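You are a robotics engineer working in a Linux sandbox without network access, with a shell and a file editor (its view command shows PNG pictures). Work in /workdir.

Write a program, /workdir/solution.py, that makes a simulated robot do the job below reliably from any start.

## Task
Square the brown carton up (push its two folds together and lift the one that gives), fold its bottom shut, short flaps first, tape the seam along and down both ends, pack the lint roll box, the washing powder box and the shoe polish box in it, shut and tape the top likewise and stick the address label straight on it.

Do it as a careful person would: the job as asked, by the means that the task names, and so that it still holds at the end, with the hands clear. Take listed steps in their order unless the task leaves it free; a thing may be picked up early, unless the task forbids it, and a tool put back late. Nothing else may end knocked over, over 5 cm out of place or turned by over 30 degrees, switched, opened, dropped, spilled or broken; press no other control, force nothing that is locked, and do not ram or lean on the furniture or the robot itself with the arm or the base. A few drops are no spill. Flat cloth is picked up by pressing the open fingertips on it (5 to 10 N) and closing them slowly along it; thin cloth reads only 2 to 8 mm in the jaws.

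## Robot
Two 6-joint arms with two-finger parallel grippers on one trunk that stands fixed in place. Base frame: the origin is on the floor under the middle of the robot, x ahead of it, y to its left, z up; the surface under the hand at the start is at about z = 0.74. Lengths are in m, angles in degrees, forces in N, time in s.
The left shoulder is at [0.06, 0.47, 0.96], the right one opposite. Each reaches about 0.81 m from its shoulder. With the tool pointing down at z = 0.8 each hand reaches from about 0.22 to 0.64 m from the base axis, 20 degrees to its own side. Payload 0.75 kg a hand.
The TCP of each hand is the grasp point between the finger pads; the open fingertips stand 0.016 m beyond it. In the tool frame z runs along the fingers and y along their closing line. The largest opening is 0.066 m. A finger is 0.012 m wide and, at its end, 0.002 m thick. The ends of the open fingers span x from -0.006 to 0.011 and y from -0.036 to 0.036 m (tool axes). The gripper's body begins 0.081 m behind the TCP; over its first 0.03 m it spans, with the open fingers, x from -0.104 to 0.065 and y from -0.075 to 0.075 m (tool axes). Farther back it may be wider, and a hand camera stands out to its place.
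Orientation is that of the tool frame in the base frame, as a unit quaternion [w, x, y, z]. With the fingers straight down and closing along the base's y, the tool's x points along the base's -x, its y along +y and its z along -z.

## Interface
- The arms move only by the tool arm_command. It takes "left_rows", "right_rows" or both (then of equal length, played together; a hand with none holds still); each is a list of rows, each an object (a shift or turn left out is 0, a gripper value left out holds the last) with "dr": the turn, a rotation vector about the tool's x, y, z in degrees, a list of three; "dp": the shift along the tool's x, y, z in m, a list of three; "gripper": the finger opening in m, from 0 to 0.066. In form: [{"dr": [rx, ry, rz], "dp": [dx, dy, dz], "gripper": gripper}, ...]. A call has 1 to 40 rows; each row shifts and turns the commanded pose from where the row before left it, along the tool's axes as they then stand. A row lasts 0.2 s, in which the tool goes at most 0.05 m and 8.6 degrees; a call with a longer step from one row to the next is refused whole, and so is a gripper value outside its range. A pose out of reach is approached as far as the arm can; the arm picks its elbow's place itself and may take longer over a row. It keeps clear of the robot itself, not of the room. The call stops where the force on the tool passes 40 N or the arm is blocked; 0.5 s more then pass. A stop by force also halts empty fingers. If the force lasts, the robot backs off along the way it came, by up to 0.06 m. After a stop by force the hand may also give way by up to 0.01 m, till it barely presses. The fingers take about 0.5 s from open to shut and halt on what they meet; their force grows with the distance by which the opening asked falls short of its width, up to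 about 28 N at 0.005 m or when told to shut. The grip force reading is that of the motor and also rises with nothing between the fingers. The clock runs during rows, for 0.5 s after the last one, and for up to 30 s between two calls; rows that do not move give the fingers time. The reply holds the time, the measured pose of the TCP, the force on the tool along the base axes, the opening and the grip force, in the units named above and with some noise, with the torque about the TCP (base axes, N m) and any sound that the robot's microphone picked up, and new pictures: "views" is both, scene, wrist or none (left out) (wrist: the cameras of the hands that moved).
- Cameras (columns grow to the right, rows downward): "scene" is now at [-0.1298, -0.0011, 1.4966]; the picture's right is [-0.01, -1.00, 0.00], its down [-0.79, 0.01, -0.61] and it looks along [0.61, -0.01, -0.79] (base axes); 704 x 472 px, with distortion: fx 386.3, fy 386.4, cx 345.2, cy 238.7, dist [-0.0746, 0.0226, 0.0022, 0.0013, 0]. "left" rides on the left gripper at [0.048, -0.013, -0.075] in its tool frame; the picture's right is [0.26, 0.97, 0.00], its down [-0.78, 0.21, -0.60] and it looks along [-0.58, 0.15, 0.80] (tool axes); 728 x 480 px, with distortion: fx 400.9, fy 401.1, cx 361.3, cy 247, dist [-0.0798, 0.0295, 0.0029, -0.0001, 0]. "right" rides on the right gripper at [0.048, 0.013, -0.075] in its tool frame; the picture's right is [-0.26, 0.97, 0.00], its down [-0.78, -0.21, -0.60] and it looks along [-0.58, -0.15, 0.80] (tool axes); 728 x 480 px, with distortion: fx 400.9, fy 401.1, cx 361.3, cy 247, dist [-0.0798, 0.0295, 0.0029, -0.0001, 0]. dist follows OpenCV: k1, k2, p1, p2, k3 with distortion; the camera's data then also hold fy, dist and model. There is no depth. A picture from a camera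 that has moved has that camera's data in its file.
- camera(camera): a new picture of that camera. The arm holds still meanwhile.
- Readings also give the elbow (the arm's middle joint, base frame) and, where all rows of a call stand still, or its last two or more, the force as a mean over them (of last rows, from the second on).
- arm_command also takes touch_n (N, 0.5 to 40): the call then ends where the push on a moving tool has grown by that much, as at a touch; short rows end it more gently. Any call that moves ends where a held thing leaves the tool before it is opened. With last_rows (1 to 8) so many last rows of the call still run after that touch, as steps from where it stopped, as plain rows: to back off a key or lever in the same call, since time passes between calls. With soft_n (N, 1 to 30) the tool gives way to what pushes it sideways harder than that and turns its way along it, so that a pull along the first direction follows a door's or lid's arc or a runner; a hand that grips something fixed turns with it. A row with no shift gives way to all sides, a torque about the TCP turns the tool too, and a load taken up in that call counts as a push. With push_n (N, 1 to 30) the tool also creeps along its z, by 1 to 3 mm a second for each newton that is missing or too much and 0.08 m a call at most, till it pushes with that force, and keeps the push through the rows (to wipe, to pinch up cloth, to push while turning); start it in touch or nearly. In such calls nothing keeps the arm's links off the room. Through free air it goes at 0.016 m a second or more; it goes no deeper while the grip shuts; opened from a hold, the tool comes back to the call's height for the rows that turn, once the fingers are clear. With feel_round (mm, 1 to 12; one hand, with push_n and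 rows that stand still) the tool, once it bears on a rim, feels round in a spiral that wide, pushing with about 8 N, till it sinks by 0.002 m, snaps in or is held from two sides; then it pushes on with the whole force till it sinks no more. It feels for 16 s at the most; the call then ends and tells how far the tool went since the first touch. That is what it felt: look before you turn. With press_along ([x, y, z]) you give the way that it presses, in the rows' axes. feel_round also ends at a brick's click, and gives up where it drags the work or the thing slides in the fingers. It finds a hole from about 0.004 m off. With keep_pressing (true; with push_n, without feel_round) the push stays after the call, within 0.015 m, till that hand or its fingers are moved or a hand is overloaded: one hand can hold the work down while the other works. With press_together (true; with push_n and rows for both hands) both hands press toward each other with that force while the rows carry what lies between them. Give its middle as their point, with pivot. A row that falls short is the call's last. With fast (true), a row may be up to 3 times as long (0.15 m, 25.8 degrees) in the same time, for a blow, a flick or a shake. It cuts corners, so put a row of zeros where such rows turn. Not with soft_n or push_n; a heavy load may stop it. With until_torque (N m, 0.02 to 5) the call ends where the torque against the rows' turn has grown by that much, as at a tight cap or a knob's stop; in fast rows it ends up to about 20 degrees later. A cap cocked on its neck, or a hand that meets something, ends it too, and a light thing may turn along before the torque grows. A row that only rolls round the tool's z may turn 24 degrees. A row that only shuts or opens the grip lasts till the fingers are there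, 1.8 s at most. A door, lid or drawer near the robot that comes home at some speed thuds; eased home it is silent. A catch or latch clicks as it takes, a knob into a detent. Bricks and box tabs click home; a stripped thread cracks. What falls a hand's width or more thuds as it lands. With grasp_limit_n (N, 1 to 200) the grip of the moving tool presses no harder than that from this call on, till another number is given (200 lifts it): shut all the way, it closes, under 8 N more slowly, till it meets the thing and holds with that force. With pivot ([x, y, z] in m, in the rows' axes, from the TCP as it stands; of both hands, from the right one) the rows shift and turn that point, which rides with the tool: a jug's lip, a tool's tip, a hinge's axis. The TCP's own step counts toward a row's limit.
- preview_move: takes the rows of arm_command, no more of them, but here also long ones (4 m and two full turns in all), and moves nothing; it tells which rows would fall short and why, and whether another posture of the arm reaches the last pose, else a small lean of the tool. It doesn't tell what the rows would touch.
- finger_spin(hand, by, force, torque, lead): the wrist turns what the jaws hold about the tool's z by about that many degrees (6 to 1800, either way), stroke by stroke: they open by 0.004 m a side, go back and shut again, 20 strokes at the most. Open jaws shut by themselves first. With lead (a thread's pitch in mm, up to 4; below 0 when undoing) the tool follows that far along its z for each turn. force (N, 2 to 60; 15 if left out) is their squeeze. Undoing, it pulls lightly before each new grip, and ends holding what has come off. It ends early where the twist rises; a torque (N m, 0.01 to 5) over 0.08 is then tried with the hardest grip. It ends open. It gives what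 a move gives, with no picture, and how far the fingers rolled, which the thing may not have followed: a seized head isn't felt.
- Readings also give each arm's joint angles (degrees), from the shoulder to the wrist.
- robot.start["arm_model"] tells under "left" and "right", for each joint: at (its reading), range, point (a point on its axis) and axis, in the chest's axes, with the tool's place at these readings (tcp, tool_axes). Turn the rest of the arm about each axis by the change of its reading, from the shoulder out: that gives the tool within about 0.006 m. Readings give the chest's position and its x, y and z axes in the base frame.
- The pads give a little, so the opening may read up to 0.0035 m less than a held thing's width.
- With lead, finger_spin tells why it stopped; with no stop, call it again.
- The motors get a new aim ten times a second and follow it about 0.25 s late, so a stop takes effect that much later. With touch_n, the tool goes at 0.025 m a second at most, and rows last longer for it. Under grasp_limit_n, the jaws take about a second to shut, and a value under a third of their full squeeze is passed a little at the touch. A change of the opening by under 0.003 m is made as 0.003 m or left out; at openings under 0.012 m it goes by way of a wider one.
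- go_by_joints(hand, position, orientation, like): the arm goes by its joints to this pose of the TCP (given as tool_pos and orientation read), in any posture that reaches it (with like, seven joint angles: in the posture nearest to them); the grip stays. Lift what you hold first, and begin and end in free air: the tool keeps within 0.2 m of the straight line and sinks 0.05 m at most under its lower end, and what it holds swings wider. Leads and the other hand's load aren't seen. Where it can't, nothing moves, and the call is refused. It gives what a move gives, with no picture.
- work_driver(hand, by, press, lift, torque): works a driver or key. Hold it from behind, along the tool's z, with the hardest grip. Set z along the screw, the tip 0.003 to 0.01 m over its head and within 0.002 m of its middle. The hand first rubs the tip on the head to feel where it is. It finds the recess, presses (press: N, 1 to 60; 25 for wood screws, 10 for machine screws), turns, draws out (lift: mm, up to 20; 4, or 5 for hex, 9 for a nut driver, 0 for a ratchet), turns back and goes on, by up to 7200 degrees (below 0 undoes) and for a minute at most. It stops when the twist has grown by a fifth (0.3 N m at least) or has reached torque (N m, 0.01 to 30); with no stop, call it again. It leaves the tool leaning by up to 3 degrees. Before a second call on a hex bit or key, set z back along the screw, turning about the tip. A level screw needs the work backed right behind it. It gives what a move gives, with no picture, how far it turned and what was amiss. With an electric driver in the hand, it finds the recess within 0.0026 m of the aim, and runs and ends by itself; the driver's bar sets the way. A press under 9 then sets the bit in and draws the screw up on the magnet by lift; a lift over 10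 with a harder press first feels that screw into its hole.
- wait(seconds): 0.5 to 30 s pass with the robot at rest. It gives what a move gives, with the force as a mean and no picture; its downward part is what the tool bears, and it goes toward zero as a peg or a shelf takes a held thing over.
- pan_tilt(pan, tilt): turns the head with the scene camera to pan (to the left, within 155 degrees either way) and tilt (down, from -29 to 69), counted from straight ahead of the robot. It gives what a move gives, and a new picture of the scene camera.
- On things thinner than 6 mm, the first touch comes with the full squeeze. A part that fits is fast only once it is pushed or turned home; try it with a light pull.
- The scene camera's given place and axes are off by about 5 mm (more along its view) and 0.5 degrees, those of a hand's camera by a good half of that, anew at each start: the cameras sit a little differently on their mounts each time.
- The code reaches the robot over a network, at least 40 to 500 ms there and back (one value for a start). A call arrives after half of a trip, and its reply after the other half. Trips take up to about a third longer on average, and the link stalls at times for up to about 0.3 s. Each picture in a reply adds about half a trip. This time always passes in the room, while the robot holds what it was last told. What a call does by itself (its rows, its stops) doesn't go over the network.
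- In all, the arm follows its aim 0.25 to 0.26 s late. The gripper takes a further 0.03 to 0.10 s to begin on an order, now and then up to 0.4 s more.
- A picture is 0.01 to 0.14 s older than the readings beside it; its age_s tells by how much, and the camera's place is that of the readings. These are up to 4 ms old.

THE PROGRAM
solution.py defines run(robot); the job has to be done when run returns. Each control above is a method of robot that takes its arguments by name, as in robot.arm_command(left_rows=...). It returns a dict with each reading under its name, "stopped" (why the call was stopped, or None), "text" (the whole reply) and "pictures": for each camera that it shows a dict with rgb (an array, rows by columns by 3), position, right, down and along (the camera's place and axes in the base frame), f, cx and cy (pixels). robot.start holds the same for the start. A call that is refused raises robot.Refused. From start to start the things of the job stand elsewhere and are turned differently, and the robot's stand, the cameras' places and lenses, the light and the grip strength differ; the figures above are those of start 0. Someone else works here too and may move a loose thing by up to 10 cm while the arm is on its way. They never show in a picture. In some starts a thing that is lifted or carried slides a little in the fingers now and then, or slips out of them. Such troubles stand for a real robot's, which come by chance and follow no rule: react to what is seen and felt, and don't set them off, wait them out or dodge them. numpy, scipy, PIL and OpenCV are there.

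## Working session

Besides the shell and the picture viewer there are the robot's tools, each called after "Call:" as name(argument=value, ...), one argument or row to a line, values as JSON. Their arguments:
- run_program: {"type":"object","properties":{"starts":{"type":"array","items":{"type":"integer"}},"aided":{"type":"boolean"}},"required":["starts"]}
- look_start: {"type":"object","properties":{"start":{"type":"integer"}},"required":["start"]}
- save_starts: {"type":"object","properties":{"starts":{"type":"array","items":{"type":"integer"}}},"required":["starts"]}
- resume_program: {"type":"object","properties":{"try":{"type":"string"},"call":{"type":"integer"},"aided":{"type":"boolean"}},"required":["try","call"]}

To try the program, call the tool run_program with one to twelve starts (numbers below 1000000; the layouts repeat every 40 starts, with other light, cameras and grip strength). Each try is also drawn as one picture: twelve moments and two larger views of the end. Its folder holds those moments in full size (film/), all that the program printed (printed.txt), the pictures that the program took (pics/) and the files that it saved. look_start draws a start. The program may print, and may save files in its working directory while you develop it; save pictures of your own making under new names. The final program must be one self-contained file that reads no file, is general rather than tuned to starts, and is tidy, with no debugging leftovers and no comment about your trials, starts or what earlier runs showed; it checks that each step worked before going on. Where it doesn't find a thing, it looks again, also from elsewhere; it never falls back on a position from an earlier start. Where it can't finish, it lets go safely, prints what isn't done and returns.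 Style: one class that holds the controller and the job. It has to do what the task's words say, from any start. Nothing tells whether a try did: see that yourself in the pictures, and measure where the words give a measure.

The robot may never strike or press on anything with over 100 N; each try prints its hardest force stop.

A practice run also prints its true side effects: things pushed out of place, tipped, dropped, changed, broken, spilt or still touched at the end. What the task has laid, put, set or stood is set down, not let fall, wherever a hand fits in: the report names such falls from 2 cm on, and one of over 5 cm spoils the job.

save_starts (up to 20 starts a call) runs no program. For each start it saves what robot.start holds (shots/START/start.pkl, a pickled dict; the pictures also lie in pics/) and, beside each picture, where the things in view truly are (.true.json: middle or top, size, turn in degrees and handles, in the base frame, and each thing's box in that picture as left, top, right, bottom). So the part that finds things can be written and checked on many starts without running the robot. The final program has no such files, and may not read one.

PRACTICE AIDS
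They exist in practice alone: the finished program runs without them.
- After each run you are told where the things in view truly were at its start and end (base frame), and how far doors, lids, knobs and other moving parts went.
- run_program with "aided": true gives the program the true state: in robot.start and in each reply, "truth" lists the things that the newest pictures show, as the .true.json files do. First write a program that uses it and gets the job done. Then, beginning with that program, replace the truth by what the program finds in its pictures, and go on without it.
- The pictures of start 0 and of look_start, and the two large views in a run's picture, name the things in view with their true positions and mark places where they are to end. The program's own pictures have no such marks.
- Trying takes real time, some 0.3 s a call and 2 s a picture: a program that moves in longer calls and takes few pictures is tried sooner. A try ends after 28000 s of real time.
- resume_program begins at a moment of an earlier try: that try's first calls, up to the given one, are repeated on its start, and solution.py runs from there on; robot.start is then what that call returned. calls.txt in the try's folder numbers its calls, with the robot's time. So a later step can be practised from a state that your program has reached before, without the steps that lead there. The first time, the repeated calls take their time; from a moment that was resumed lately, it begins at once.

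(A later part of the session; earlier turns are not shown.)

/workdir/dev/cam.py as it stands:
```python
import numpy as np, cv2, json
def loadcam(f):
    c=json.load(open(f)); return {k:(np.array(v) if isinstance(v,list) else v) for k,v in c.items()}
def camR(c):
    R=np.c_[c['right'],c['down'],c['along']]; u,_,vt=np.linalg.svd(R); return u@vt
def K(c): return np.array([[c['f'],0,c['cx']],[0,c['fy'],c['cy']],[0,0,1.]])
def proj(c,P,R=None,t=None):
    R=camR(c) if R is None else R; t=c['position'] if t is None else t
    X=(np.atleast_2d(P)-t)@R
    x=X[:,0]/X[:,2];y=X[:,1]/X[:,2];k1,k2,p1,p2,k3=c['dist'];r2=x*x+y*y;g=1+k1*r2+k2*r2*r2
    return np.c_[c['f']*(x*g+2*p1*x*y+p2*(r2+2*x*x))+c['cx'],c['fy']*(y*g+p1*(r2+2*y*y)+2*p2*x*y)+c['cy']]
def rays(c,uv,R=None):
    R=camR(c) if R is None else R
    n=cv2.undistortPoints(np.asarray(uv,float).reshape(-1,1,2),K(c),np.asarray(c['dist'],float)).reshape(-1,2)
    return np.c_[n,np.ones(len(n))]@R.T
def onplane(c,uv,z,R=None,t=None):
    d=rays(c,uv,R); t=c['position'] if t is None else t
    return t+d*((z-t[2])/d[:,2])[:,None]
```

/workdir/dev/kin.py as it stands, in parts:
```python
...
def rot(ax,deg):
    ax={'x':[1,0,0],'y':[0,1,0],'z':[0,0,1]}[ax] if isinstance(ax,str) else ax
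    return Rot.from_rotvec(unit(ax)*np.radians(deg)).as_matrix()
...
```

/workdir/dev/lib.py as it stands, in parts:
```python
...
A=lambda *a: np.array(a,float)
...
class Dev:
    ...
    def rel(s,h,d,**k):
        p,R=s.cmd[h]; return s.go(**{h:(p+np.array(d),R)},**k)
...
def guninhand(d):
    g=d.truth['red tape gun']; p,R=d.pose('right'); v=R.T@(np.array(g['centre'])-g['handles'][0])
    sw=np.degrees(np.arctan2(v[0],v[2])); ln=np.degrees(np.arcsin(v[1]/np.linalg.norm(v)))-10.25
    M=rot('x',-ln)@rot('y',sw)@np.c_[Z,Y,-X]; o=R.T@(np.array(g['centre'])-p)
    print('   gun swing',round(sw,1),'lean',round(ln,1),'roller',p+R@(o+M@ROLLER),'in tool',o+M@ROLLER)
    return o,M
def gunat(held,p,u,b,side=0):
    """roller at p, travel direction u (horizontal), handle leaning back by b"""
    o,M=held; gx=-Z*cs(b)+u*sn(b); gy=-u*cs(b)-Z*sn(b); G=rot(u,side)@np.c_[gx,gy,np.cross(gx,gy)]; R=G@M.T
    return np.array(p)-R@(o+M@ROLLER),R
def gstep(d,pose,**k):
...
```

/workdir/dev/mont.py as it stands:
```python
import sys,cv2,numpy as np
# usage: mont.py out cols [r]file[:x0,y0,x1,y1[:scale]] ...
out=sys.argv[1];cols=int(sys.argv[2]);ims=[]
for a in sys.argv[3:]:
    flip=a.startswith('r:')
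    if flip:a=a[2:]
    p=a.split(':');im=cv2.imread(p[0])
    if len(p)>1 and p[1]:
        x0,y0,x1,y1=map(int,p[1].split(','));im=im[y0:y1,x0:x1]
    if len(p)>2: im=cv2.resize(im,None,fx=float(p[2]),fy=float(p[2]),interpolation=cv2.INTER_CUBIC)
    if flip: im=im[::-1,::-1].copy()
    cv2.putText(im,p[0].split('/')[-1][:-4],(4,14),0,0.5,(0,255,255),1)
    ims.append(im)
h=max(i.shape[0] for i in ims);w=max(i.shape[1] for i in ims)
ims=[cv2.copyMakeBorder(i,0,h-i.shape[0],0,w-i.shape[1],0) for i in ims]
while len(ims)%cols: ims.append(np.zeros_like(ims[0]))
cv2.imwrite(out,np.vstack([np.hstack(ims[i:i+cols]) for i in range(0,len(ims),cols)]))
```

View /workdir/tmp/m.png

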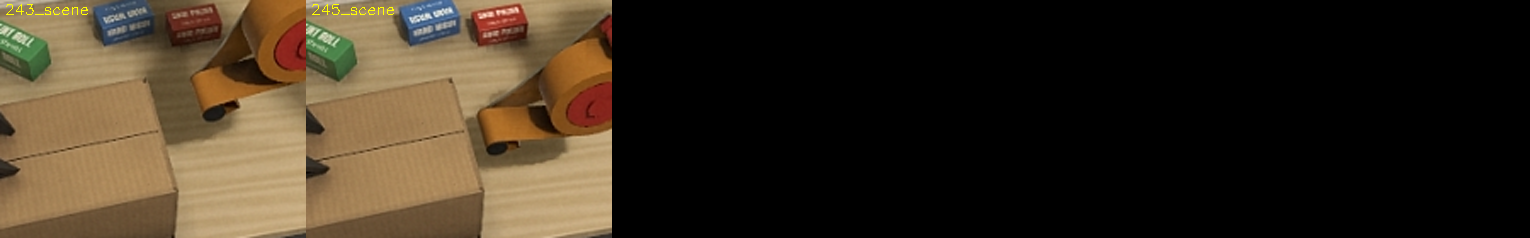

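```bash
cd /workdir; cat dev/kin.py; cat dev/lib.py; cat solution.py; cat dev/show.sh
```

```text
import numpy as np
from scipy.spatial.transform import Rotation as Rot
def unit(v):
    v=np.asarray(v,float); return v/np.linalg.norm(v)
def rot(ax,deg):
    ax={'x':[1,0,0],'y':[0,1,0],'z':[0,0,1]}[ax] if isinstance(ax,str) else ax
    return Rot.from_rotvec(unit(ax)*np.radians(deg)).as_matrix()
SG={'left':-1,'right':1}
LIM=np.array([[-175,175],[-104,70],[2,178],[-175,175],[-105,126],[-175,175]],float)
UP=np.hypot(0.06,0.3); OFF=np.degrees(np.arctan2(0.06,0.3)); FORE=0.3; HAND=0.1998
def fk(h,q):
    s=SG[h]; S=np.array([0.06,-s*0.47,0.96])
    R=rot('z',s*q[0])@rot('y',q[1]); E=S+R@[0.06,0,0.3]
    R=R@rot('y',q[2]); W=E+R@[0,0,FORE]
    R=R@rot('z',s*q[3])@rot('y',q[4])@rot('z',s*q[5])
    return W+R[:,2]*HAND,R,E,W
def ik(h,p,R):
    s=SG[h]; S=np.array([0.06,-s*0.47,0.96])
    W=np.asarray(p)-R[:,2]*HAND-S
    d=np.linalg.norm(W); 
    if d>UP+FORE-1e-4: return []
    yaw=np.degrees(np.arctan2(W[1],W[0])); r=np.hypot(W[0],W[1])
    a=np.degrees(np.arccos((UP**2+d*d-FORE**2)/(2*UP*d))); b=np.degrees(np.arccos((FORE**2+d*d-UP**2)/(2*FORE*d)))
    th=np.degrees(np.arctan2(r,W[2]))
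    q1=th-a-OFF; q2=th+b-q1
    M=(rot('z',yaw)@rot('y',q1+q2)).T@R
    out=[]
    for k in (1,-1):
        q4=k*np.degrees(np.arccos(np.clip(M[2,2],-1,1)))
        q3=np.degrees(np.arctan2(k*M[1,2],k*M[0,2])); q5=np.degrees(np.arctan2(k*M[2,1],-k*M[2,0]))
        out.append(np.array([s*yaw,q1,q2,s*q3,q4,s*q5]))
    return out
def margin(q): return float(np.min(np.minimum(q-LIM[:,0],LIM[:,1]-q)))
def frame(z,x=None,y=None):
    z=unit(z)
    if x is not None:
        x=unit(np.asarray(x,float)-z*np.dot(x,z)); y=np.cross(z,x)
    else:
        y=unit(np.asarray(y,float)-z*np.dot(y,z)); x=np.cross(y,z)
    return np.c_[x,y,z]
if __name__=='__main__':
    np.set_printoptions(precision=4,suppress=True)
    for h,q,p,o in [('right',[33.4,22.3,105.6,-11.5,56.8,119.9],[0.4054,-0.2827,0.834],[0.07,0.639,0.764,-0.059]),('left',[45.6,20.4,119.3,-59.9,28.0,97.6],[0.4208,0.2181,0.8263],[0.295,-0.006,0.955,0.0]),('left',[50.37,7.67,80.38,.07,92.91,50.12],[0.3123,0.1653,1.0598],[-0.005,0.002,1.0,0.006])]:
        P,R,E,W=fk(h,q); print(P-p,Rot.from_matrix(R).as_quat()[[3,0,1,2]],o,ik(h,P,R))
def jac(h,q):
    s=SG[h]; S=np.array([0.06,-s*0.47,0.96]); P,R,E,W=fk(h,q)
    R1=rot('z',s*q[0]); R3=R1@rot('y',q[1]+q[2]); R4=R3@rot('z',s*q[3])
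    ax=[s*R1[:,2],R1[:,1],R1[:,1],s*R3[:,2],R4[:,1],s*R[:,2]]; pt=[S,S,E,W,W,W]
    return np.array([np.r_[np.cross(a,P-p),a] for a,p in zip(ax,pt)]).T
def iknear(h,p,R,q):
    c=ik(h,p,R)
    return min(c,key=lambda x:np.abs(x-q).sum()) if c else None
import sys,pickle,re
sys.path.insert(0,'/workdir/dev')
import numpy as np, cv2
from kin import *
from cam import *
np.set_printoptions(precision=4, suppress=True, linewidth=200)
def q2R(q): return Rot.from_quat([q[1],q[2],q[3],q[0]]).as_matrix()
def R2q(R):
    q=Rot.from_matrix(R).as_quat(); return [float(q[3]),float(q[0]),float(q[1]),float(q[2])]
def rv(R): return np.degrees(Rot.from_matrix(R).as_rotvec())
def fromrv(v): return Rot.from_rotvec(np.radians(v)).as_matrix()
DOWN=np.diag([-1.,1,-1]); Z=np.array([0,0,1.]); X=np.array([1.,0,0]); Y=np.array([0,1.,0])
A=lambda *a: np.array(a,float)
HANDS=('left','right')
_log=[]
def print(*a):
    if not _log: _log.append(open('log.txt','w'))
    _log[0].write(' '.join(str(x) for x in a)+'\n'); _log[0].flush()
class Dev:
    def __init__(s,robot,resume=None):
        s.robot=robot; s.r=robot.start; s.n=0; s.rec=[]; s.log={}; s.truth={}; s.v={}
        s.cmd={h:s.pose(h) for h in HANDS}
        if resume:
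            log=pickle.load(open(f'/workdir/runs/{resume[0]}/state.pkl','rb'))
            s.log={k:v for k,v in log.items() if k<=resume[1]}; s.n=resume[1]; s.cmd,s.truth,s.v=pickle.loads(s.log[s.n])
        s.take(s.r,0)
    def pose(s,h): return np.array(s.r[h+'_tool_pos']),q2R(s.r[h+'_orientation'])
    def q(s,h): return np.delete(s.r[h+'_joint angles'],2)
    def take(s,r,inc=1):
        s.n+=inc
        if 'left_tool_pos' in r: s.r=r
        if r.get('pictures'):
            for t in r.get('truth') or []: s.truth[t['name'].replace('brown carton ','')]=t
        s.rec.append((s.n,dict(s.cmd),{k:v for k,v in r.items() if k not in ('pictures','text')},list(r.get('pictures') or []))); pickle.dump(s.rec,open('rec.pkl','wb'))
        s.save()
    def save(s):
        s.log[s.n]=pickle.dumps((s.cmd,s.truth,s.v)); pickle.dump(s.log,open('state.pkl','wb'))
    def show(s,hs):
        for h in hs:
            p,R=s.pose(h)
            print(f'#{s.n} {h[0]}',p,'lag',np.round((s.cmd[h][0]-p)*1000,1),np.round(rv(s.cmd[h][1]@R.T),1),'F',s.r[h+'_force'],'w',s.r[h+'_width'],'q',s.q(h).round().astype(int))
        x=[l for l in s.r['text'].split('\n') if not re.match(r'(time|left_|right_|chest|head pan|(left|right) joints allow|stops so)',l)]
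        if x: print('    ',[re.sub(r'; the commanded.*|: the force on the tool changed.*','',l) for l in x])
    def go(s,left=None,right=None,v=0.03,w=7,gl=None,gr=None,hold=0,quiet=False,**kw):
        """left/right: (p,R) or list of them (same length)"""
        W={h:(x if isinstance(x,list) else [x]) for h,x in (('left',left),('right',right)) if x is not None}
        G={'left':gl,'right':gr}
        for h in HANDS:
            if G[h] is not None and h not in W: W[h]=[s.cmd[h]]*max([len(x) for x in W.values()]+[1])
        P={h:[s.cmd[h]] for h in W}
        for k in range(len(next(iter(W.values())))):
            n=1
            for h in W:
                p0,R0=P[h][-1];p1,R1=W[h][k]
                n=max(n,int(np.ceil(np.linalg.norm(p1-p0)/v-1e-6)),int(np.ceil(np.linalg.norm(rv(R0.T@R1))/w-1e-6)))
            for h in W:
                p0,R0=P[h][-1];p1,R1=W[h][k];d=rv(R0.T@R1)
                P[h]+=[(p0+(np.array(p1)-p0)*(i+1)/n,R0@fromrv(d*(i+1)/n)) for i in range(n)]
        Q={h:iknear(h,*s.cmd[h],s.q(h)) for h in W}; i=1
        while i<len(P[h]):
            Qn={g:iknear(g,*P[g][i],Q[g]) if Q[g] is not None else None for g in W}
            big=max([np.abs(Qn[g]-Q[g]).max() for g in W if Qn[g] is not None]+[0])
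            if big>10 and max(np.linalg.norm(P[g][i][0]-P[g][i-1][0])+np.linalg.norm(P[g][i][1]-P[g][i-1][1])*.1 for g in W)>3e-4:
                for g in W:
                    (p0,R0),(p1,R1)=P[g][i-1],P[g][i]; P[g].insert(i,((p0+p1)/2,R0@fromrv(rv(R0.T@R1)/2)))
            else: Q=Qn; i+=1
        for h in W: P[h]+=[P[h][-1]]*hold
        N=len(P[h])-1
        for a in range(0,N,40):
            b=min(N,a+40); args={}
            for h in W:
                rows=[]
                for i in range(a,b):
                    (p0,R0),(p1,R1)=P[h][i],P[h][i+1]
                    row={'dp':(R0.T@(p1-p0)).tolist(),'dr':rv(R0.T@R1).tolist()}
                    if G[h] is not None: row['gripper']=G[h]
                    rows.append(row)
                args[h+'_rows']=rows
            k=dict(kw)
            if b<N: k.pop('views',None)
            r=s.robot.arm_command(**args,**k); s.r=r
            m=re.search(r'stopped in row (\d+)',r['stopped'] or '')
            for h in W:
                p,R=s.pose(h)
                if m and 'row\'s line' in r['stopped']:
                    i=a+int(m.group(1)); (p0,R0),(p1,R1)=P[h][i-1],P[h][i]; d=p1-p0
                    t=(p-p0)@d/(d@d) if d@d>1e-12 else 0
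                    s.cmd[h]=(p0+t*d,R0@fromrv(rv(R0.T@R1)*np.clip(t,0,1)))
                elif r['stopped'] or 'out of reach' in r['text'] or 'push_n' in kw or 'soft_n' in kw: s.cmd[h]=(p,R)
                else: s.cmd[h]=P[h][b]
            s.take(r)
            if not quiet or r['stopped'] or 'out of reach' in r['text']: s.show(W)
            if 'out of reach' in r['text']: raise SystemExit
            if r['stopped']: return False
        return True
    def joints(s,h,p,R,like=None):
        k={} if like is None else {'like':[float(x) for x in np.insert(like,2,0)]}
        r=s.robot.go_by_joints(hand=h,position=[float(x) for x in p],orientation=R2q(R),**k); s.r=r; s.cmd[h]=(np.array(p),R); s.take(r); s.show([h])
    def best(s,h,p,R):
        return max(ik(h,p,R),key=lambda q:-abs(q[3])-abs(q[5])*.5-1000*(margin(q)<0))
    def jgo(s,h,p,R,q=None,**k):
        q=s.best(h,p,R) if q is None else q; q0=iknear(h,*s.cmd[h],s.q(h)); n=int(np.abs(q-q0).max()/5)+2
        print('jgo',h,q0.round(),q.round())
        return s.go(**{h:[fk(h,q0+(q-q0)*(i+1)/n)[:2] for i in range(n)]},v=0.045,w=8.4,**k)
    def rel(s,h,d,**k):
        p,R=s.cmd[h]; return s.go(**{h:(p+np.array(d),R)},**k)
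    def look(s,cam='scene',say=True):
        r=s.robot.camera(camera=cam); s.take(r)
        if say: s.say(r.get('truth') or [])
        return r['pictures'][cam]
    def say(s,T,names=None):
        o=[]
        for t in T:
            n=t['name'].replace('brown carton ','')
            if 'now' in t: o.append(''.join(w[0] if i!=1 or w=='wall' else w[0].upper() for i,w in enumerate(n.replace('back','Kback').split()[:2]))+f"={t['now']:.1f}")
            elif n in ('brown carton','inside') or n in (names or s.v.get('say',())): o.append(f"{n}:{t.get('centre',t.get('top'))} y{t['yaw']} t{t.get('tilt')}")
        print(f'#{s.n} T',' '.join(sorted(o)))
    def head(s,pan,tilt):
        r=s.robot.pan_tilt(pan=pan,tilt=tilt); s.take(r); return r['pictures']['scene']
    def touch(s,h,d,n=6,v=0.003):
        d=np.array(d,float); goal=s.cmd[h][0]+d; u=unit(d); last=None
        for i in range(6):
            p,R=s.cmd[h]
            if (goal-p)@u<0.0005 or s.go(**{h:(goal,R)},v=v,touch_n=n): return False
            now=s.pose(h)[0]@u
            if last is not None and now-last<0.0015: return True
            last=now
    KQ=A(1.25,4.6,4.0,1.0,1.6,0.2)
    def loaded(s,h,p,R,F,tip=A(0,0,0)):
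        """command that makes the tool at (p,R) exert F at tool point tip"""
        q=iknear(h,p,R,s.q(h)); F=np.array(F,float)
        P,R2,_,_=fk(h,q+jac(h,q).T@np.r_[F,np.cross(R@tip,F)]/s.KQ)
        return P,R2
def at(p,R,tip=A(0.0,0,0.016)): return (np.array(p)-R@tip,R)
def sn(a): return np.sin(np.radians(a))
def cs(a): return np.cos(np.radians(a))
ROLLER=A(0.1415,-0.0505,0); GRIP=A(-0.059,-0.017,-0.005)
def gunR(az,beta):
    u=A(cs(az),sn(az),0); Y0=np.cross(u,Z)
    return np.c_[-cs(beta)*Z-sn(beta)*Y0,-sn(beta)*Z+cs(beta)*Y0,-u]
def gunpose(p,az,beta,g=40,pt=ROLLER):
    G=gunR(az,beta); return np.array(p)+G@(GRIP-pt),G@rot('y',-g)@DOWN
def sqpose(c,M,h,tilt,roll,gap,tip=A(0.0025,0,0.016)):
    """hand h on the end wall of a carton with centre c, axes M (x,y=long axis,z); roll: direction the hand leans to, from M z toward -M x"""
    s=SG[h]; up=M@A(-sn(roll),0,cs(roll)); n=M[:,1]*s
    R=frame(n*cs(tilt)-up*sn(tilt),x=-up)
    return at(c-n*gap,R,tip)
def track(h,poses,q):
    out=[]
    for p,R in poses:
        c=ik(h,p,R)
        if not c: return None
        c=[q+(x-q+180)%360-180 for x in c]; q=min(c,key=lambda x:np.abs(x-q).sum()); out.append(q)
    return np.array(out)
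def dense(poses,v=0.02,w=5):
    out=[poses[0]]
    for p1,R1 in poses[1:]:
        p0,R0=out[-1]; d=rv(R0.T@R1); n=int(max(np.linalg.norm(p1-p0)/v,np.linalg.norm(d)/w))+1
        out+=[(p0+(p1-p0)*(i+1)/n,R0@fromrv(d*(i+1)/n)) for i in range(n)]
    return out
def branch(h,poses):
    P=dense(poses); best=None
    for q in ik(h,*P[0]):
        T=track(h,P,q)
        if T is None: continue
        m=min(margin(x) for x in T)
        if best is None or min(m,15)-0.01*abs(q[3])>best[0]: best=(min(m,15)-0.01*abs(q[3]),q,m,T)
    if best is None: print('UNREACHABLE',h,[len(ik(h,*x)) for x in poses]); raise SystemExit
    print('branch',h,best[1].round(),best[3][-1].round(),'margin',round(best[2]),'minq4',np.abs(best[3][:,4]).min().round())
    return best[1]
def begin(d,h,poses,**k): d.jgo(h,*poses[0],q=branch(h,poses),quiet=True,**k)
def park(d,h,**k): d.jgo(h,A(0.3,-SG[h]*0.42,1.1),DOWN,quiet=True,**k)
def boxframe(d,end='bottom'):
    L,Rr=[np.array(d.truth[n+' '+end+' flap']['pivot']) for n in ('left','right')]
    c=(L+Rr)/2; a=unit((L-Rr)*A(1,1,0)); a*=np.sign(a[1]); return c,np.cross(a,Z),a
def step(d,**k):
    k={'v':0.006,'w':5,**k}
    ok=d.go(quiet=True,views='scene',**k); d.say(d.r['truth']); print('    ',*[(d.r[h+'_force'],((d.cmd[h][0]-d.pose(h)[0])*1000).round().astype(int).tolist(),d.r[h+'_width']) for h in HANDS])
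    if not ok: raise SystemExit
def takegun(d):
    g=d.truth['red tape gun']; M=rot('z',g['yaw']); C=np.array(g['centre'])
    R=M@rot('y',-10)@DOWN; p=C+M@A(-0.105,-0.02,-0.004)
    d.jgo('right',p-R[:,2]*0.12,R,gr=0.05,quiet=True)
    d.go(right=(p,R),v=0.015,quiet=True)
    d.go(gr=0.0,hold=3,quiet=True,grasp_limit_n=200)
    L=0.25; N=p+M@A(L,0,0)
    d.go(right=[(N+M@A(-L*cs(a),0,L*sn(a)+0.01),R) for a in (20,40,60,80)],v=0.02,quiet=True)
    p=A(0.42,-0.35,1.1)
    d.go(right=[(p,R),(p,M@rot('y',-18)@DOWN),(p,M@rot('y',-10)@DOWN)],v=0.02,hold=2,quiet=True)
def guntool(d):
    g=d.truth['red tape gun']; p,R=d.pose('right'); v=np.array(g['centre'])-g['handles'][0]
    print('   gun tilt',g['tilt'],'v_tool',R.T@v,'handle_tool',R.T@(g['handles'][0]-p),g['foot_top_z'],d.r['right_width'])
def guninhand(d):
    g=d.truth['red tape gun']; p,R=d.pose('right'); v=R.T@(np.array(g['centre'])-g['handles'][0])
    sw=np.degrees(np.arctan2(v[0],v[2])); ln=np.degrees(np.arcsin(v[1]/np.linalg.norm(v)))-10.25
    M=rot('x',-ln)@rot('y',sw)@np.c_[Z,Y,-X]; o=R.T@(np.array(g['centre'])-p)
    print('   gun swing',round(sw,1),'lean',round(ln,1),'roller',p+R@(o+M@ROLLER),'in tool',o+M@ROLLER)
    return o,M
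def gunat(held,p,u,b,side=0):
    """roller at p, travel direction u (horizontal), handle leaning back by b"""
    o,M=held; gx=-Z*cs(b)+u*sn(b); gy=-u*cs(b)-Z*sn(b); G=rot(u,side)@np.c_[gx,gy,np.cross(gx,gy)]; R=G@M.T
    return np.array(p)-R@(o+M@ROLLER),R
def gstep(d,pose,**k):
    k={'v':0.006,'w':5,**k}
    ok=d.go(right=pose,quiet=True,views='scene',**k); t=d.truth['brown carton']
    g=d.truth['red tape gun']; p,R=d.pose('right'); v=R.T@(np.array(g['centre'])-g['handles'][0])
    sw=np.degrees(np.arctan2(v[0],v[2])); ln=np.degrees(np.arcsin(v[1]/np.linalg.norm(v)))-10.25
    M=rot('x',-ln)@rot('y',sw)@np.c_[Z,Y,-X]; o=R.T@(np.array(g['centre'])-p); G=R@M
    print(f'#{d.n} C',t['centre'],t['yaw'],'sw %.0f play %.0f'%(sw,ln),'roller',(p+R@(o+M@ROLLER)).round(3),'nose',G[:,0].round(2),'F',d.r['right_force'],((d.cmd['right'][0]-p)*1000).round().astype(int).tolist(),[l for l in d.r['text'].split('\n') if 'heard' in l],[d.truth[n+' bottom flap']['now'] for n in ('front','back')])
    if not ok: raise SystemExit
import sys; sys.path.insert(0,'/workdir/dev')
from lib import *
def run(robot):
    d=Dev(robot,('059_start0',188)); d.v['say']=()
    c=A(0.288,0.02,0.917); a=rot('z',3)@Y; H=guninhand(d)
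    d.rel('left',(0,0,-0.012),quiet=True)
    G=lambda s,z,b: gunat(H,c+a*s+Z*z,a,b)
    gstep(d,G(-0.15,-0.04,42)); H=guninhand(d)
    for s,z,b in ((-0.12,-0.04,42),(-0.11,-0.04,42),(-0.10,-0.04,42),(-0.09,-0.035,42),(-0.08,-0.03,42),(-0.08,-0.02,42),(-0.08,-0.01,42),(-0.14,-0.01,42),(-0.13,0.05,20),(-0.07,0.04,0),(-0.07,0.005,0),(-0.06,0.005,0),(-0.06,0.04,10),(0.0,0.04,20),(0.0,0.005,20),(0.0,0.04,20)): gstep(d,G(s,z,b))
#!/bin/bash
# show.sh n cols crop scale tail : log + montage of last n scene pictures
cd /workdir; R=$(ls -dt runs/* | head -1); echo $R; cat $R/log.txt | tail -${5:-60} | sed -E 's/[fKlr][BT]=-?0\.[0-4] ?//g; s/inside:\[[^]]*\] y[-0-9.]* tNone //; s/brown carton:/C/'
python3 dev/mont.py tmp/m.png ${2:-3} $(ls $R/pics/*_scene.png | grep -v /000_ | tail -${1:-6} | sed "s/\$/:${3:-180,80,560,340}:${4:-1.3}/")
```

```bash
cd /workdir; cat > solution.py <<'E'
import sys; sys.path.insert(0,'/workdir/dev')
from lib import *
def run(robot):
    d=Dev(robot,('059_start0',188)); d.v['say']=()
    c=A(0.288,0.02,0.917); a=rot('z',3)@Y; H=guninhand(d)
    d.rel('left',(0,0,-0.012),quiet=True)
    G=lambda s,z,b: gunat(H,c+a*s+Z*z,a,b)
    gstep(d,G(-0.15,-0.035,28)); H=guninhand(d)
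    for s,z,b in ((-0.12,-0.035,28),(-0.10,-0.035,28),(-0.08,-0.035,28),(-0.07,-0.03,28),(-0.07,-0.02,28),(-0.07,-0.01,28),(-0.14,-0.01,28),(-0.13,0.05,20),(-0.07,0.04,0),(-0.07,0.005,0),(-0.06,0.005,0),(-0.06,0.04,10),(0.0,0.04,20),(0.0,0.005,20),(0.0,0.04,20)): gstep(d,G(s,z,b))
E
```

```text
(no output)
```

Call:
resume_program(
  try="059_start0",
  call=188,
  aided=true,
)

```text
start 0: the program ran to its end; ended at 351 s after 11 calls; force stops 0; side effects: post carton back bottom is still touched; post carton front bottom is still touched; post gun is still touched; picture: runs/069_start0/film.png
truly, at the start (base frame, m): brown carton middle [0.405, 0.005, 0.742], turned -90.0 degrees; lint roll box middle [0.595, 0.079, 0.763], turned 138.0 degrees; brown carton inside top [0.36, 0.005, 0.818], turned -90.0 degrees; washing powder box middle [0.629, -0.098, 0.76], turned 10.0 degrees; shoe polish box middle [0.6, -0.205, 0.758], turned -177.0 degrees; address label middle [0.55, 0.22, 0.815], turned -90.0 degrees; brown carton back bottom flap middle [0.316, -0.145, 0.751], turned to 0.0 degrees (shut 90.0, open 0.0); brown carton back wall middle [0.405, -0.145, 0.751], turned to 178.0 degrees (shut 90.0, open 0.0); brown carton left bottom flap middle [0.32, 0.04, 0.748], turned to 0.0 degrees (shut 90.0, open 0.0); brown carton front bottom flap middle [0.316, 0.005, 0.742], turned to 0.0 degrees (shut 90.0, open 0.0); brown carton back top flap middle [0.494, -0.145, 0.751], turned to 0.0 degrees (shut 90.0, open 0.0); brown carton left wall middle [0.405, 0.04, 0.748], turned to 2.0 degrees (shut 90.0, open 0.0); brown carton left top flap middle [0.49, 0.04, 0.748], turned to 0.0 degrees (shut 90.0, open 0.0); brown carton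 front top flap middle [0.494, 0.005, 0.742], turned to 0.0 degrees (shut 90.0, open 0.0); label feeder middle [0.576, 0.22, 0.777], turned -90.0 degrees; red tape gun middle [0.444, -0.403, 0.769], turned 5.0 degrees
truly, at the end (base frame, m): brown carton middle [0.207, 0.017, 0.862], turned -87.0 degrees; lint roll box middle [0.595, 0.079, 0.763], turned 138.0 degrees; brown carton inside top [0.282, 0.022, 0.909], turned -87.0 degrees; washing powder box middle [0.629, -0.098, 0.76], turned 10.0 degrees; address label middle [0.55, 0.22, 0.815], turned -90.0 degrees; brown carton left bottom flap middle [0.277, 0.094, 0.905], turned to 98.4 degrees (shut 90.0, open 0.0); brown carton back bottom flap middle [0.32, 0.021, 0.916], turned to 90.3 degrees (shut 90.0, open 0.0); brown carton front bottom flap middle [0.243, 0.02, 0.913], turned to 90.3 degrees (shut 90.0, open 0.0); brown carton left wall middle [0.277, 0.132, 0.864], turned to 88.6 degrees (shut 90.0, open 0.0); brown carton back wall middle [0.36, 0.023, 0.867], turned to 91.4 degrees (shut 90.0, open 0.0); brown carton right bottom flap middle [0.287, -0.053, 0.911], turned to 90.0 degrees (shut 90.0, open 0.0); red tape gun middle [0.304, -0.141, 1.085], turned 24.0 degrees; brown carton right wall middle [0.29, -0.092, 0.864], turned to 88.6 degrees (shut 90.0, open 0.0); brown carton front top flap middle [0.209, 0.017, 0.773], turned to -0.4 degrees (shut 90.0, open 0.0); brown carton right top flap middle [0.292, -0.092, 0.78], turned to -0.3 degrees (shut 90.0, open 0.0); label feeder middle [0.576, 0.22, 0.777], turned -90.0 degrees
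truly, parts that move: brown carton back bottom flap turns from 90 (shut) to 0 (open) degrees: 0 at the start, 0 to 90.3 on the way, 90.3 at the end; brown carton back wall turns from 90 (shut) to 0 (open) degrees: 178 at the start, 91.4 to 178 on the way, 91.4 at the end; brown carton left bottom flap turns from 90 (shut) to 0 (open) degrees: 0 at the start, 0 to 98.5 on the way, 98.4 at the end; brown carton front bottom flap turns from 90 (shut) to 0 (open) degrees: 0 at the start, 0 to 90.3 on the way, 90.3 at the end; brown carton back top flap turns from 90 (shut) to 0 (open) degrees: 0 at the start, 0 to 0 on the way, 0 at the end; brown carton left wall turns from 90 (shut) to 0 (open) degrees: 2 at the start, 2 to 88.7 on the way, 88.6 at the end; brown carton left top flap turns from 90 (shut) to 0 (open) degrees: 0 at the start, 0 to 0 on the way, 0 at the end; brown carton front top flap turns from 90 (shut) to 0 (open) degrees: 0 at the start, -0.4 to 0 on the way, -0.4 at the end
```

```bash
cd /workdir; dev/show.sh 16 4 240,130,460,310 1.6 60 | cut -c1-260
```

```text
runs/069_start0
   gun swing -8.0 lean -1.6 roller [ 0.2936 -0.1429  0.9592] in tool [-0.05   -0.0373  0.2477]
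#190 C [0.207, 0.017, 0.862] -87.0 sw -7 play -3 roller [ 0.295 -0.125  0.877] nose [-0.03  0.47 -0.88] F [5.1, 2.9, -2.6] [0, 0, 8] [] [90.3, 90.3]
   gun swing -7.4 lean -2.5 roller [ 0.2948 -0.125   0.877 ] in tool [-0.0464 -0.0463  0.2474]
#191 C [0.207, 0.017, 0.862] -87.0 sw -8 play -2 roller [ 0.288 -0.106  0.874] nose [-0.04  0.46 -0.89] F [-2.9, -2.5, -6.9] [3, 3, 7] [] [90.3, 90.3]
#192 C [0.207, 0.017, 0.862] -87.0 sw -8 play 1 roller [ 0.289 -0.106  0.862] nose [-0.04  0.4  -0.92] F [-4.1, -5.7, -6.2] [1, 9, 9] [] [90.3, 90.3]
#193 C [0.207, 0.017, 0.862] -87.0 sw -7 play 5 roller [ 0.293 -0.106  0.85 ] nose [-0.02  0.32 -0.95] F [-2.6, -6.2, -5.9] [0, 10, 9] [] [90.3, 90.3]
#194 C [0.207, 0.017, 0.862] -87.0 sw -8 play 7 roller [ 0.295 -0.106  0.851] nose [-0.03  0.29 -0.96] F [-3.7, -8.8, -8.6] [-4, 12, 10] [] [90.3, 90.3]
#195 C [0.207, 0.017, 0.862] -87.0 sw -8 play 7 roller [ 0.296 -0.106  0.86 ] nose [-0.02  0.29 -0.96] F [-3.1, -7.3, -7.3] [-3, 12, 10] [] [90.3, 90.3]
#196 C [0.207, 0.017, 0.862] -87.0 sw -8 play 7 roller [ 0.297 -0.106  0.871] nose [-0.02  0.29 -0.96] F [-4.0, -6.8, -7.9] [-4, 12, 9] ['heard: rip'] [90.3, 90.3]
#197 C [0.207, 0.017, 0.862] -87.0 sw -8 play 6 roller [ 0.298 -0.153  0.878] nose [-0.03  0.33 -0.94] F [5.6, 2.8, -3.0] [-3, 0, 8] [] [90.3, 90.3]
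#198 C [0.207, 0.017, 0.862] -87.0 sw -6 play 6 roller [ 0.298 -0.151  0.943] nose [ 0.    0.2  -0.98] F [-2.9, -2.8, -9.1] [1, 3, 5] [] [90.3, 90.3]
#199 r [ 0.3079 -0.1161  1.2024] lag [0. 0. 0.] [0. 0. 0.] F [-3.5, -5.6, -10.1] w 0.0218 q [  57   26   23   -6  125 -129]
     ['right hand out of reach, approached as far as the arm can: row 20 (row 20: joint 5 at its end (1 is at the shoulder); short by 0.003 m and 0.0 degrees)']
```

View /workdir/tmp/m.png

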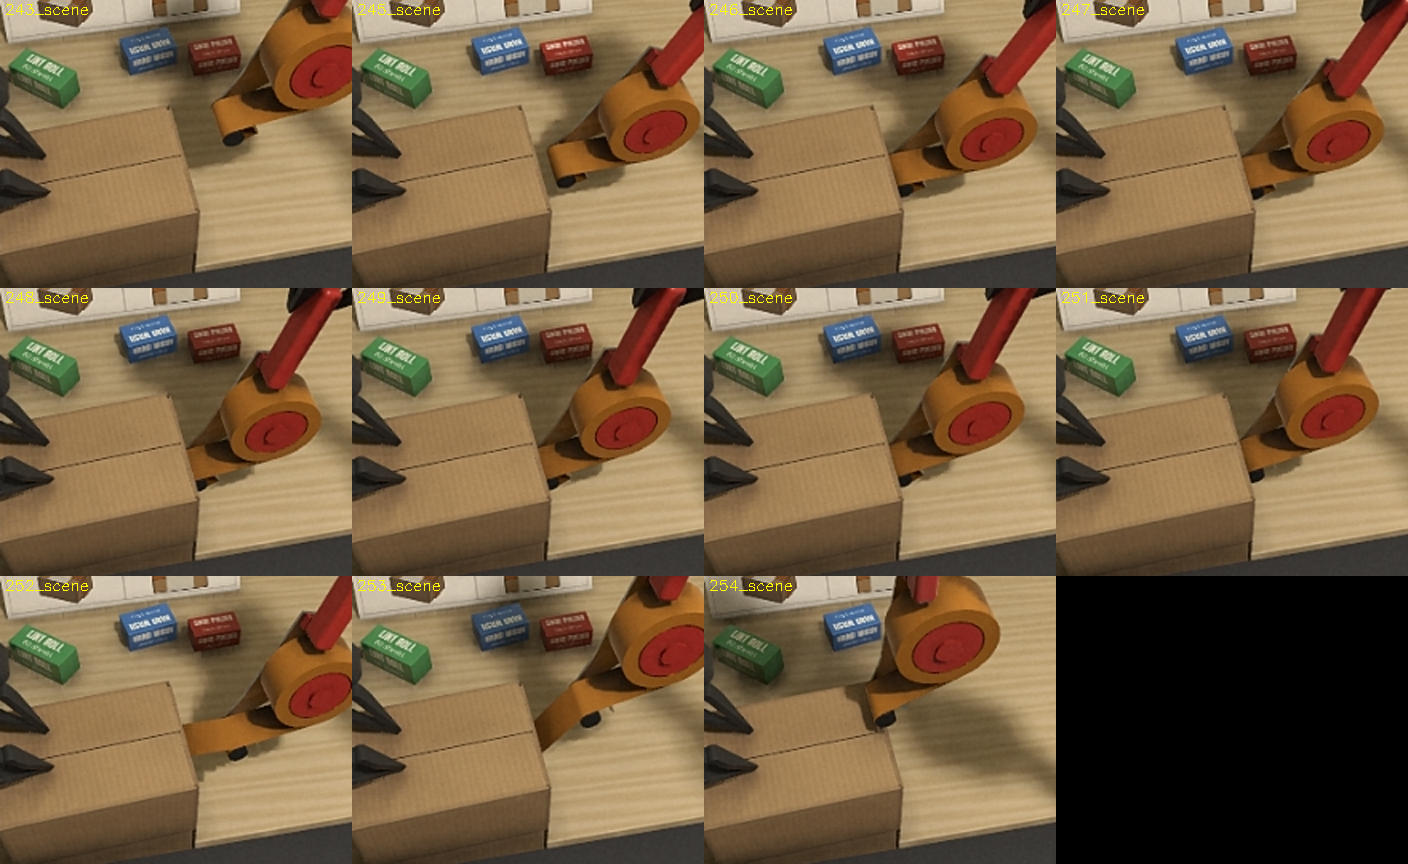

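```bash
cd /workdir; cat > solution.py <<'E'
import sys; sys.path.insert(0,'/workdir/dev')
from lib import *
def run(robot):
    d=Dev(robot,('069_start0',198)); d.v['say']=()
    c=A(0.288,0.02,0.917); a=rot('z',3)@Y; H=guninhand(d)
    G=lambda s,z,b: gunat(H,c+a*s+Z*z,a,b)
    for s,z,b in ((-0.07,0.04,22),(-0.07,0.005,22),(-0.06,0.005,22),(-0.06,0.04,22),(0.0,0.04,26),(0.0,0.005,26),(0.01,0.005,26),(0.0,0.05,26)): gstep(d,G(s,z,b))
E
```

```text
(no output)
```

Call:
resume_program(
  try="069_start0",
  call=198,
  aided=true,
)

```text
start 0: the program ran to its end; ended at 361 s after 8 calls; force stops 0; side effects: post carton back bottom is still touched; post carton front bottom is still touched; post gun is still touched; picture: runs/070_start0/film.png
truly, at the start (base frame, m): brown carton middle [0.405, 0.005, 0.742], turned -90.0 degrees; lint roll box middle [0.595, 0.079, 0.763], turned 138.0 degrees; brown carton inside top [0.36, 0.005, 0.818], turned -90.0 degrees; washing powder box middle [0.629, -0.098, 0.76], turned 10.0 degrees; shoe polish box middle [0.6, -0.205, 0.758], turned -177.0 degrees; address label middle [0.55, 0.22, 0.815], turned -90.0 degrees; brown carton back bottom flap middle [0.316, -0.145, 0.751], turned to 0.0 degrees (shut 90.0, open 0.0); brown carton back wall middle [0.405, -0.145, 0.751], turned to 178.0 degrees (shut 90.0, open 0.0); brown carton left bottom flap middle [0.32, 0.04, 0.748], turned to 0.0 degrees (shut 90.0, open 0.0); brown carton front bottom flap middle [0.316, 0.005, 0.742], turned to 0.0 degrees (shut 90.0, open 0.0); brown carton back top flap middle [0.494, -0.145, 0.751], turned to 0.0 degrees (shut 90.0, open 0.0); brown carton left wall middle [0.405, 0.04, 0.748],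 turned to 2.0 degrees (shut 90.0, open 0.0); brown carton left top flap middle [0.49, 0.04, 0.748], turned to 0.0 degrees (shut 90.0, open 0.0); brown carton front top flap middle [0.494, 0.005, 0.742], turned to 0.0 degrees (shut 90.0, open 0.0); label feeder middle [0.576, 0.22, 0.777], turned -90.0 degrees; red tape gun middle [0.444, -0.403, 0.769], turned 5.0 degrees
truly, at the end (base frame, m): brown carton middle [0.207, 0.017, 0.862], turned -87.0 degrees; lint roll box middle [0.595, 0.079, 0.763], turned 138.0 degrees; brown carton inside top [0.282, 0.022, 0.909], turned -87.0 degrees; shoe polish box middle [0.6, -0.205, 0.758], turned -177.0 degrees; address label middle [0.55, 0.22, 0.815], turned -90.0 degrees; brown carton left bottom flap middle [0.277, 0.094, 0.905], turned to 98.4 degrees (shut 90.0, open 0.0); brown carton back bottom flap middle [0.32, 0.021, 0.916], turned to 90.3 degrees (shut 90.0, open 0.0); brown carton front bottom flap middle [0.243, 0.02, 0.913], turned to 90.3 degrees (shut 90.0, open 0.0); brown carton left wall middle [0.277, 0.132, 0.864], turned to 88.6 degrees (shut 90.0, open 0.0); brown carton back wall middle [0.36, 0.023, 0.867], turned to 91.4 degrees (shut 90.0, open 0.0); brown carton right bottom flap middle [0.287, -0.053, 0.911], turned to 90.0 degrees (shut 90.0, open 0.0); red tape gun middle [0.292, -0.081, 1.07], turned 92.0 degrees; brown carton right wall middle [0.29, -0.092, 0.864], turned to 88.6 degrees (shut 90.0, open 0.0); brown carton front top flap middle [0.209, 0.017, 0.773], turned to -0.4 degrees (shut 90.0, open 0.0); brown carton right top flap middle [0.292, -0.092, 0.78], turned to -0.3 degrees (shut 90.0, open 0.0); label feeder middle [0.576, 0.22, 0.777], turned -90.0 degrees
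truly, parts that move: brown carton back bottom flap turns from 90 (shut) to 0 (open) degrees: 0 at the start, 0 to 90.3 on the way, 90.3 at the end; brown carton back wall turns from 90 (shut) to 0 (open) degrees: 178 at the start, 91.4 to 178 on the way, 91.4 at the end; brown carton left bottom flap turns from 90 (shut) to 0 (open) degrees: 0 at the start, 0 to 98.5 on the way, 98.4 at the end; brown carton front bottom flap turns from 90 (shut) to 0 (open) degrees: 0 at the start, 0 to 90.3 on the way, 90.3 at the end; brown carton back top flap turns from 90 (shut) to 0 (open) degrees: 0 at the start, 0 to 0 on the way, 0 at the end; brown carton left wall turns from 90 (shut) to 0 (open) degrees: 2 at the start, 2 to 88.7 on the way, 88.6 at the end; brown carton left top flap turns from 90 (shut) to 0 (open) degrees: 0 at the start, 0 to 0 on the way, 0 at the end; brown carton front top flap turns from 90 (shut) to 0 (open) degrees: 0 at the start, -0.4 to 0 on the way, -0.4 at the end
```

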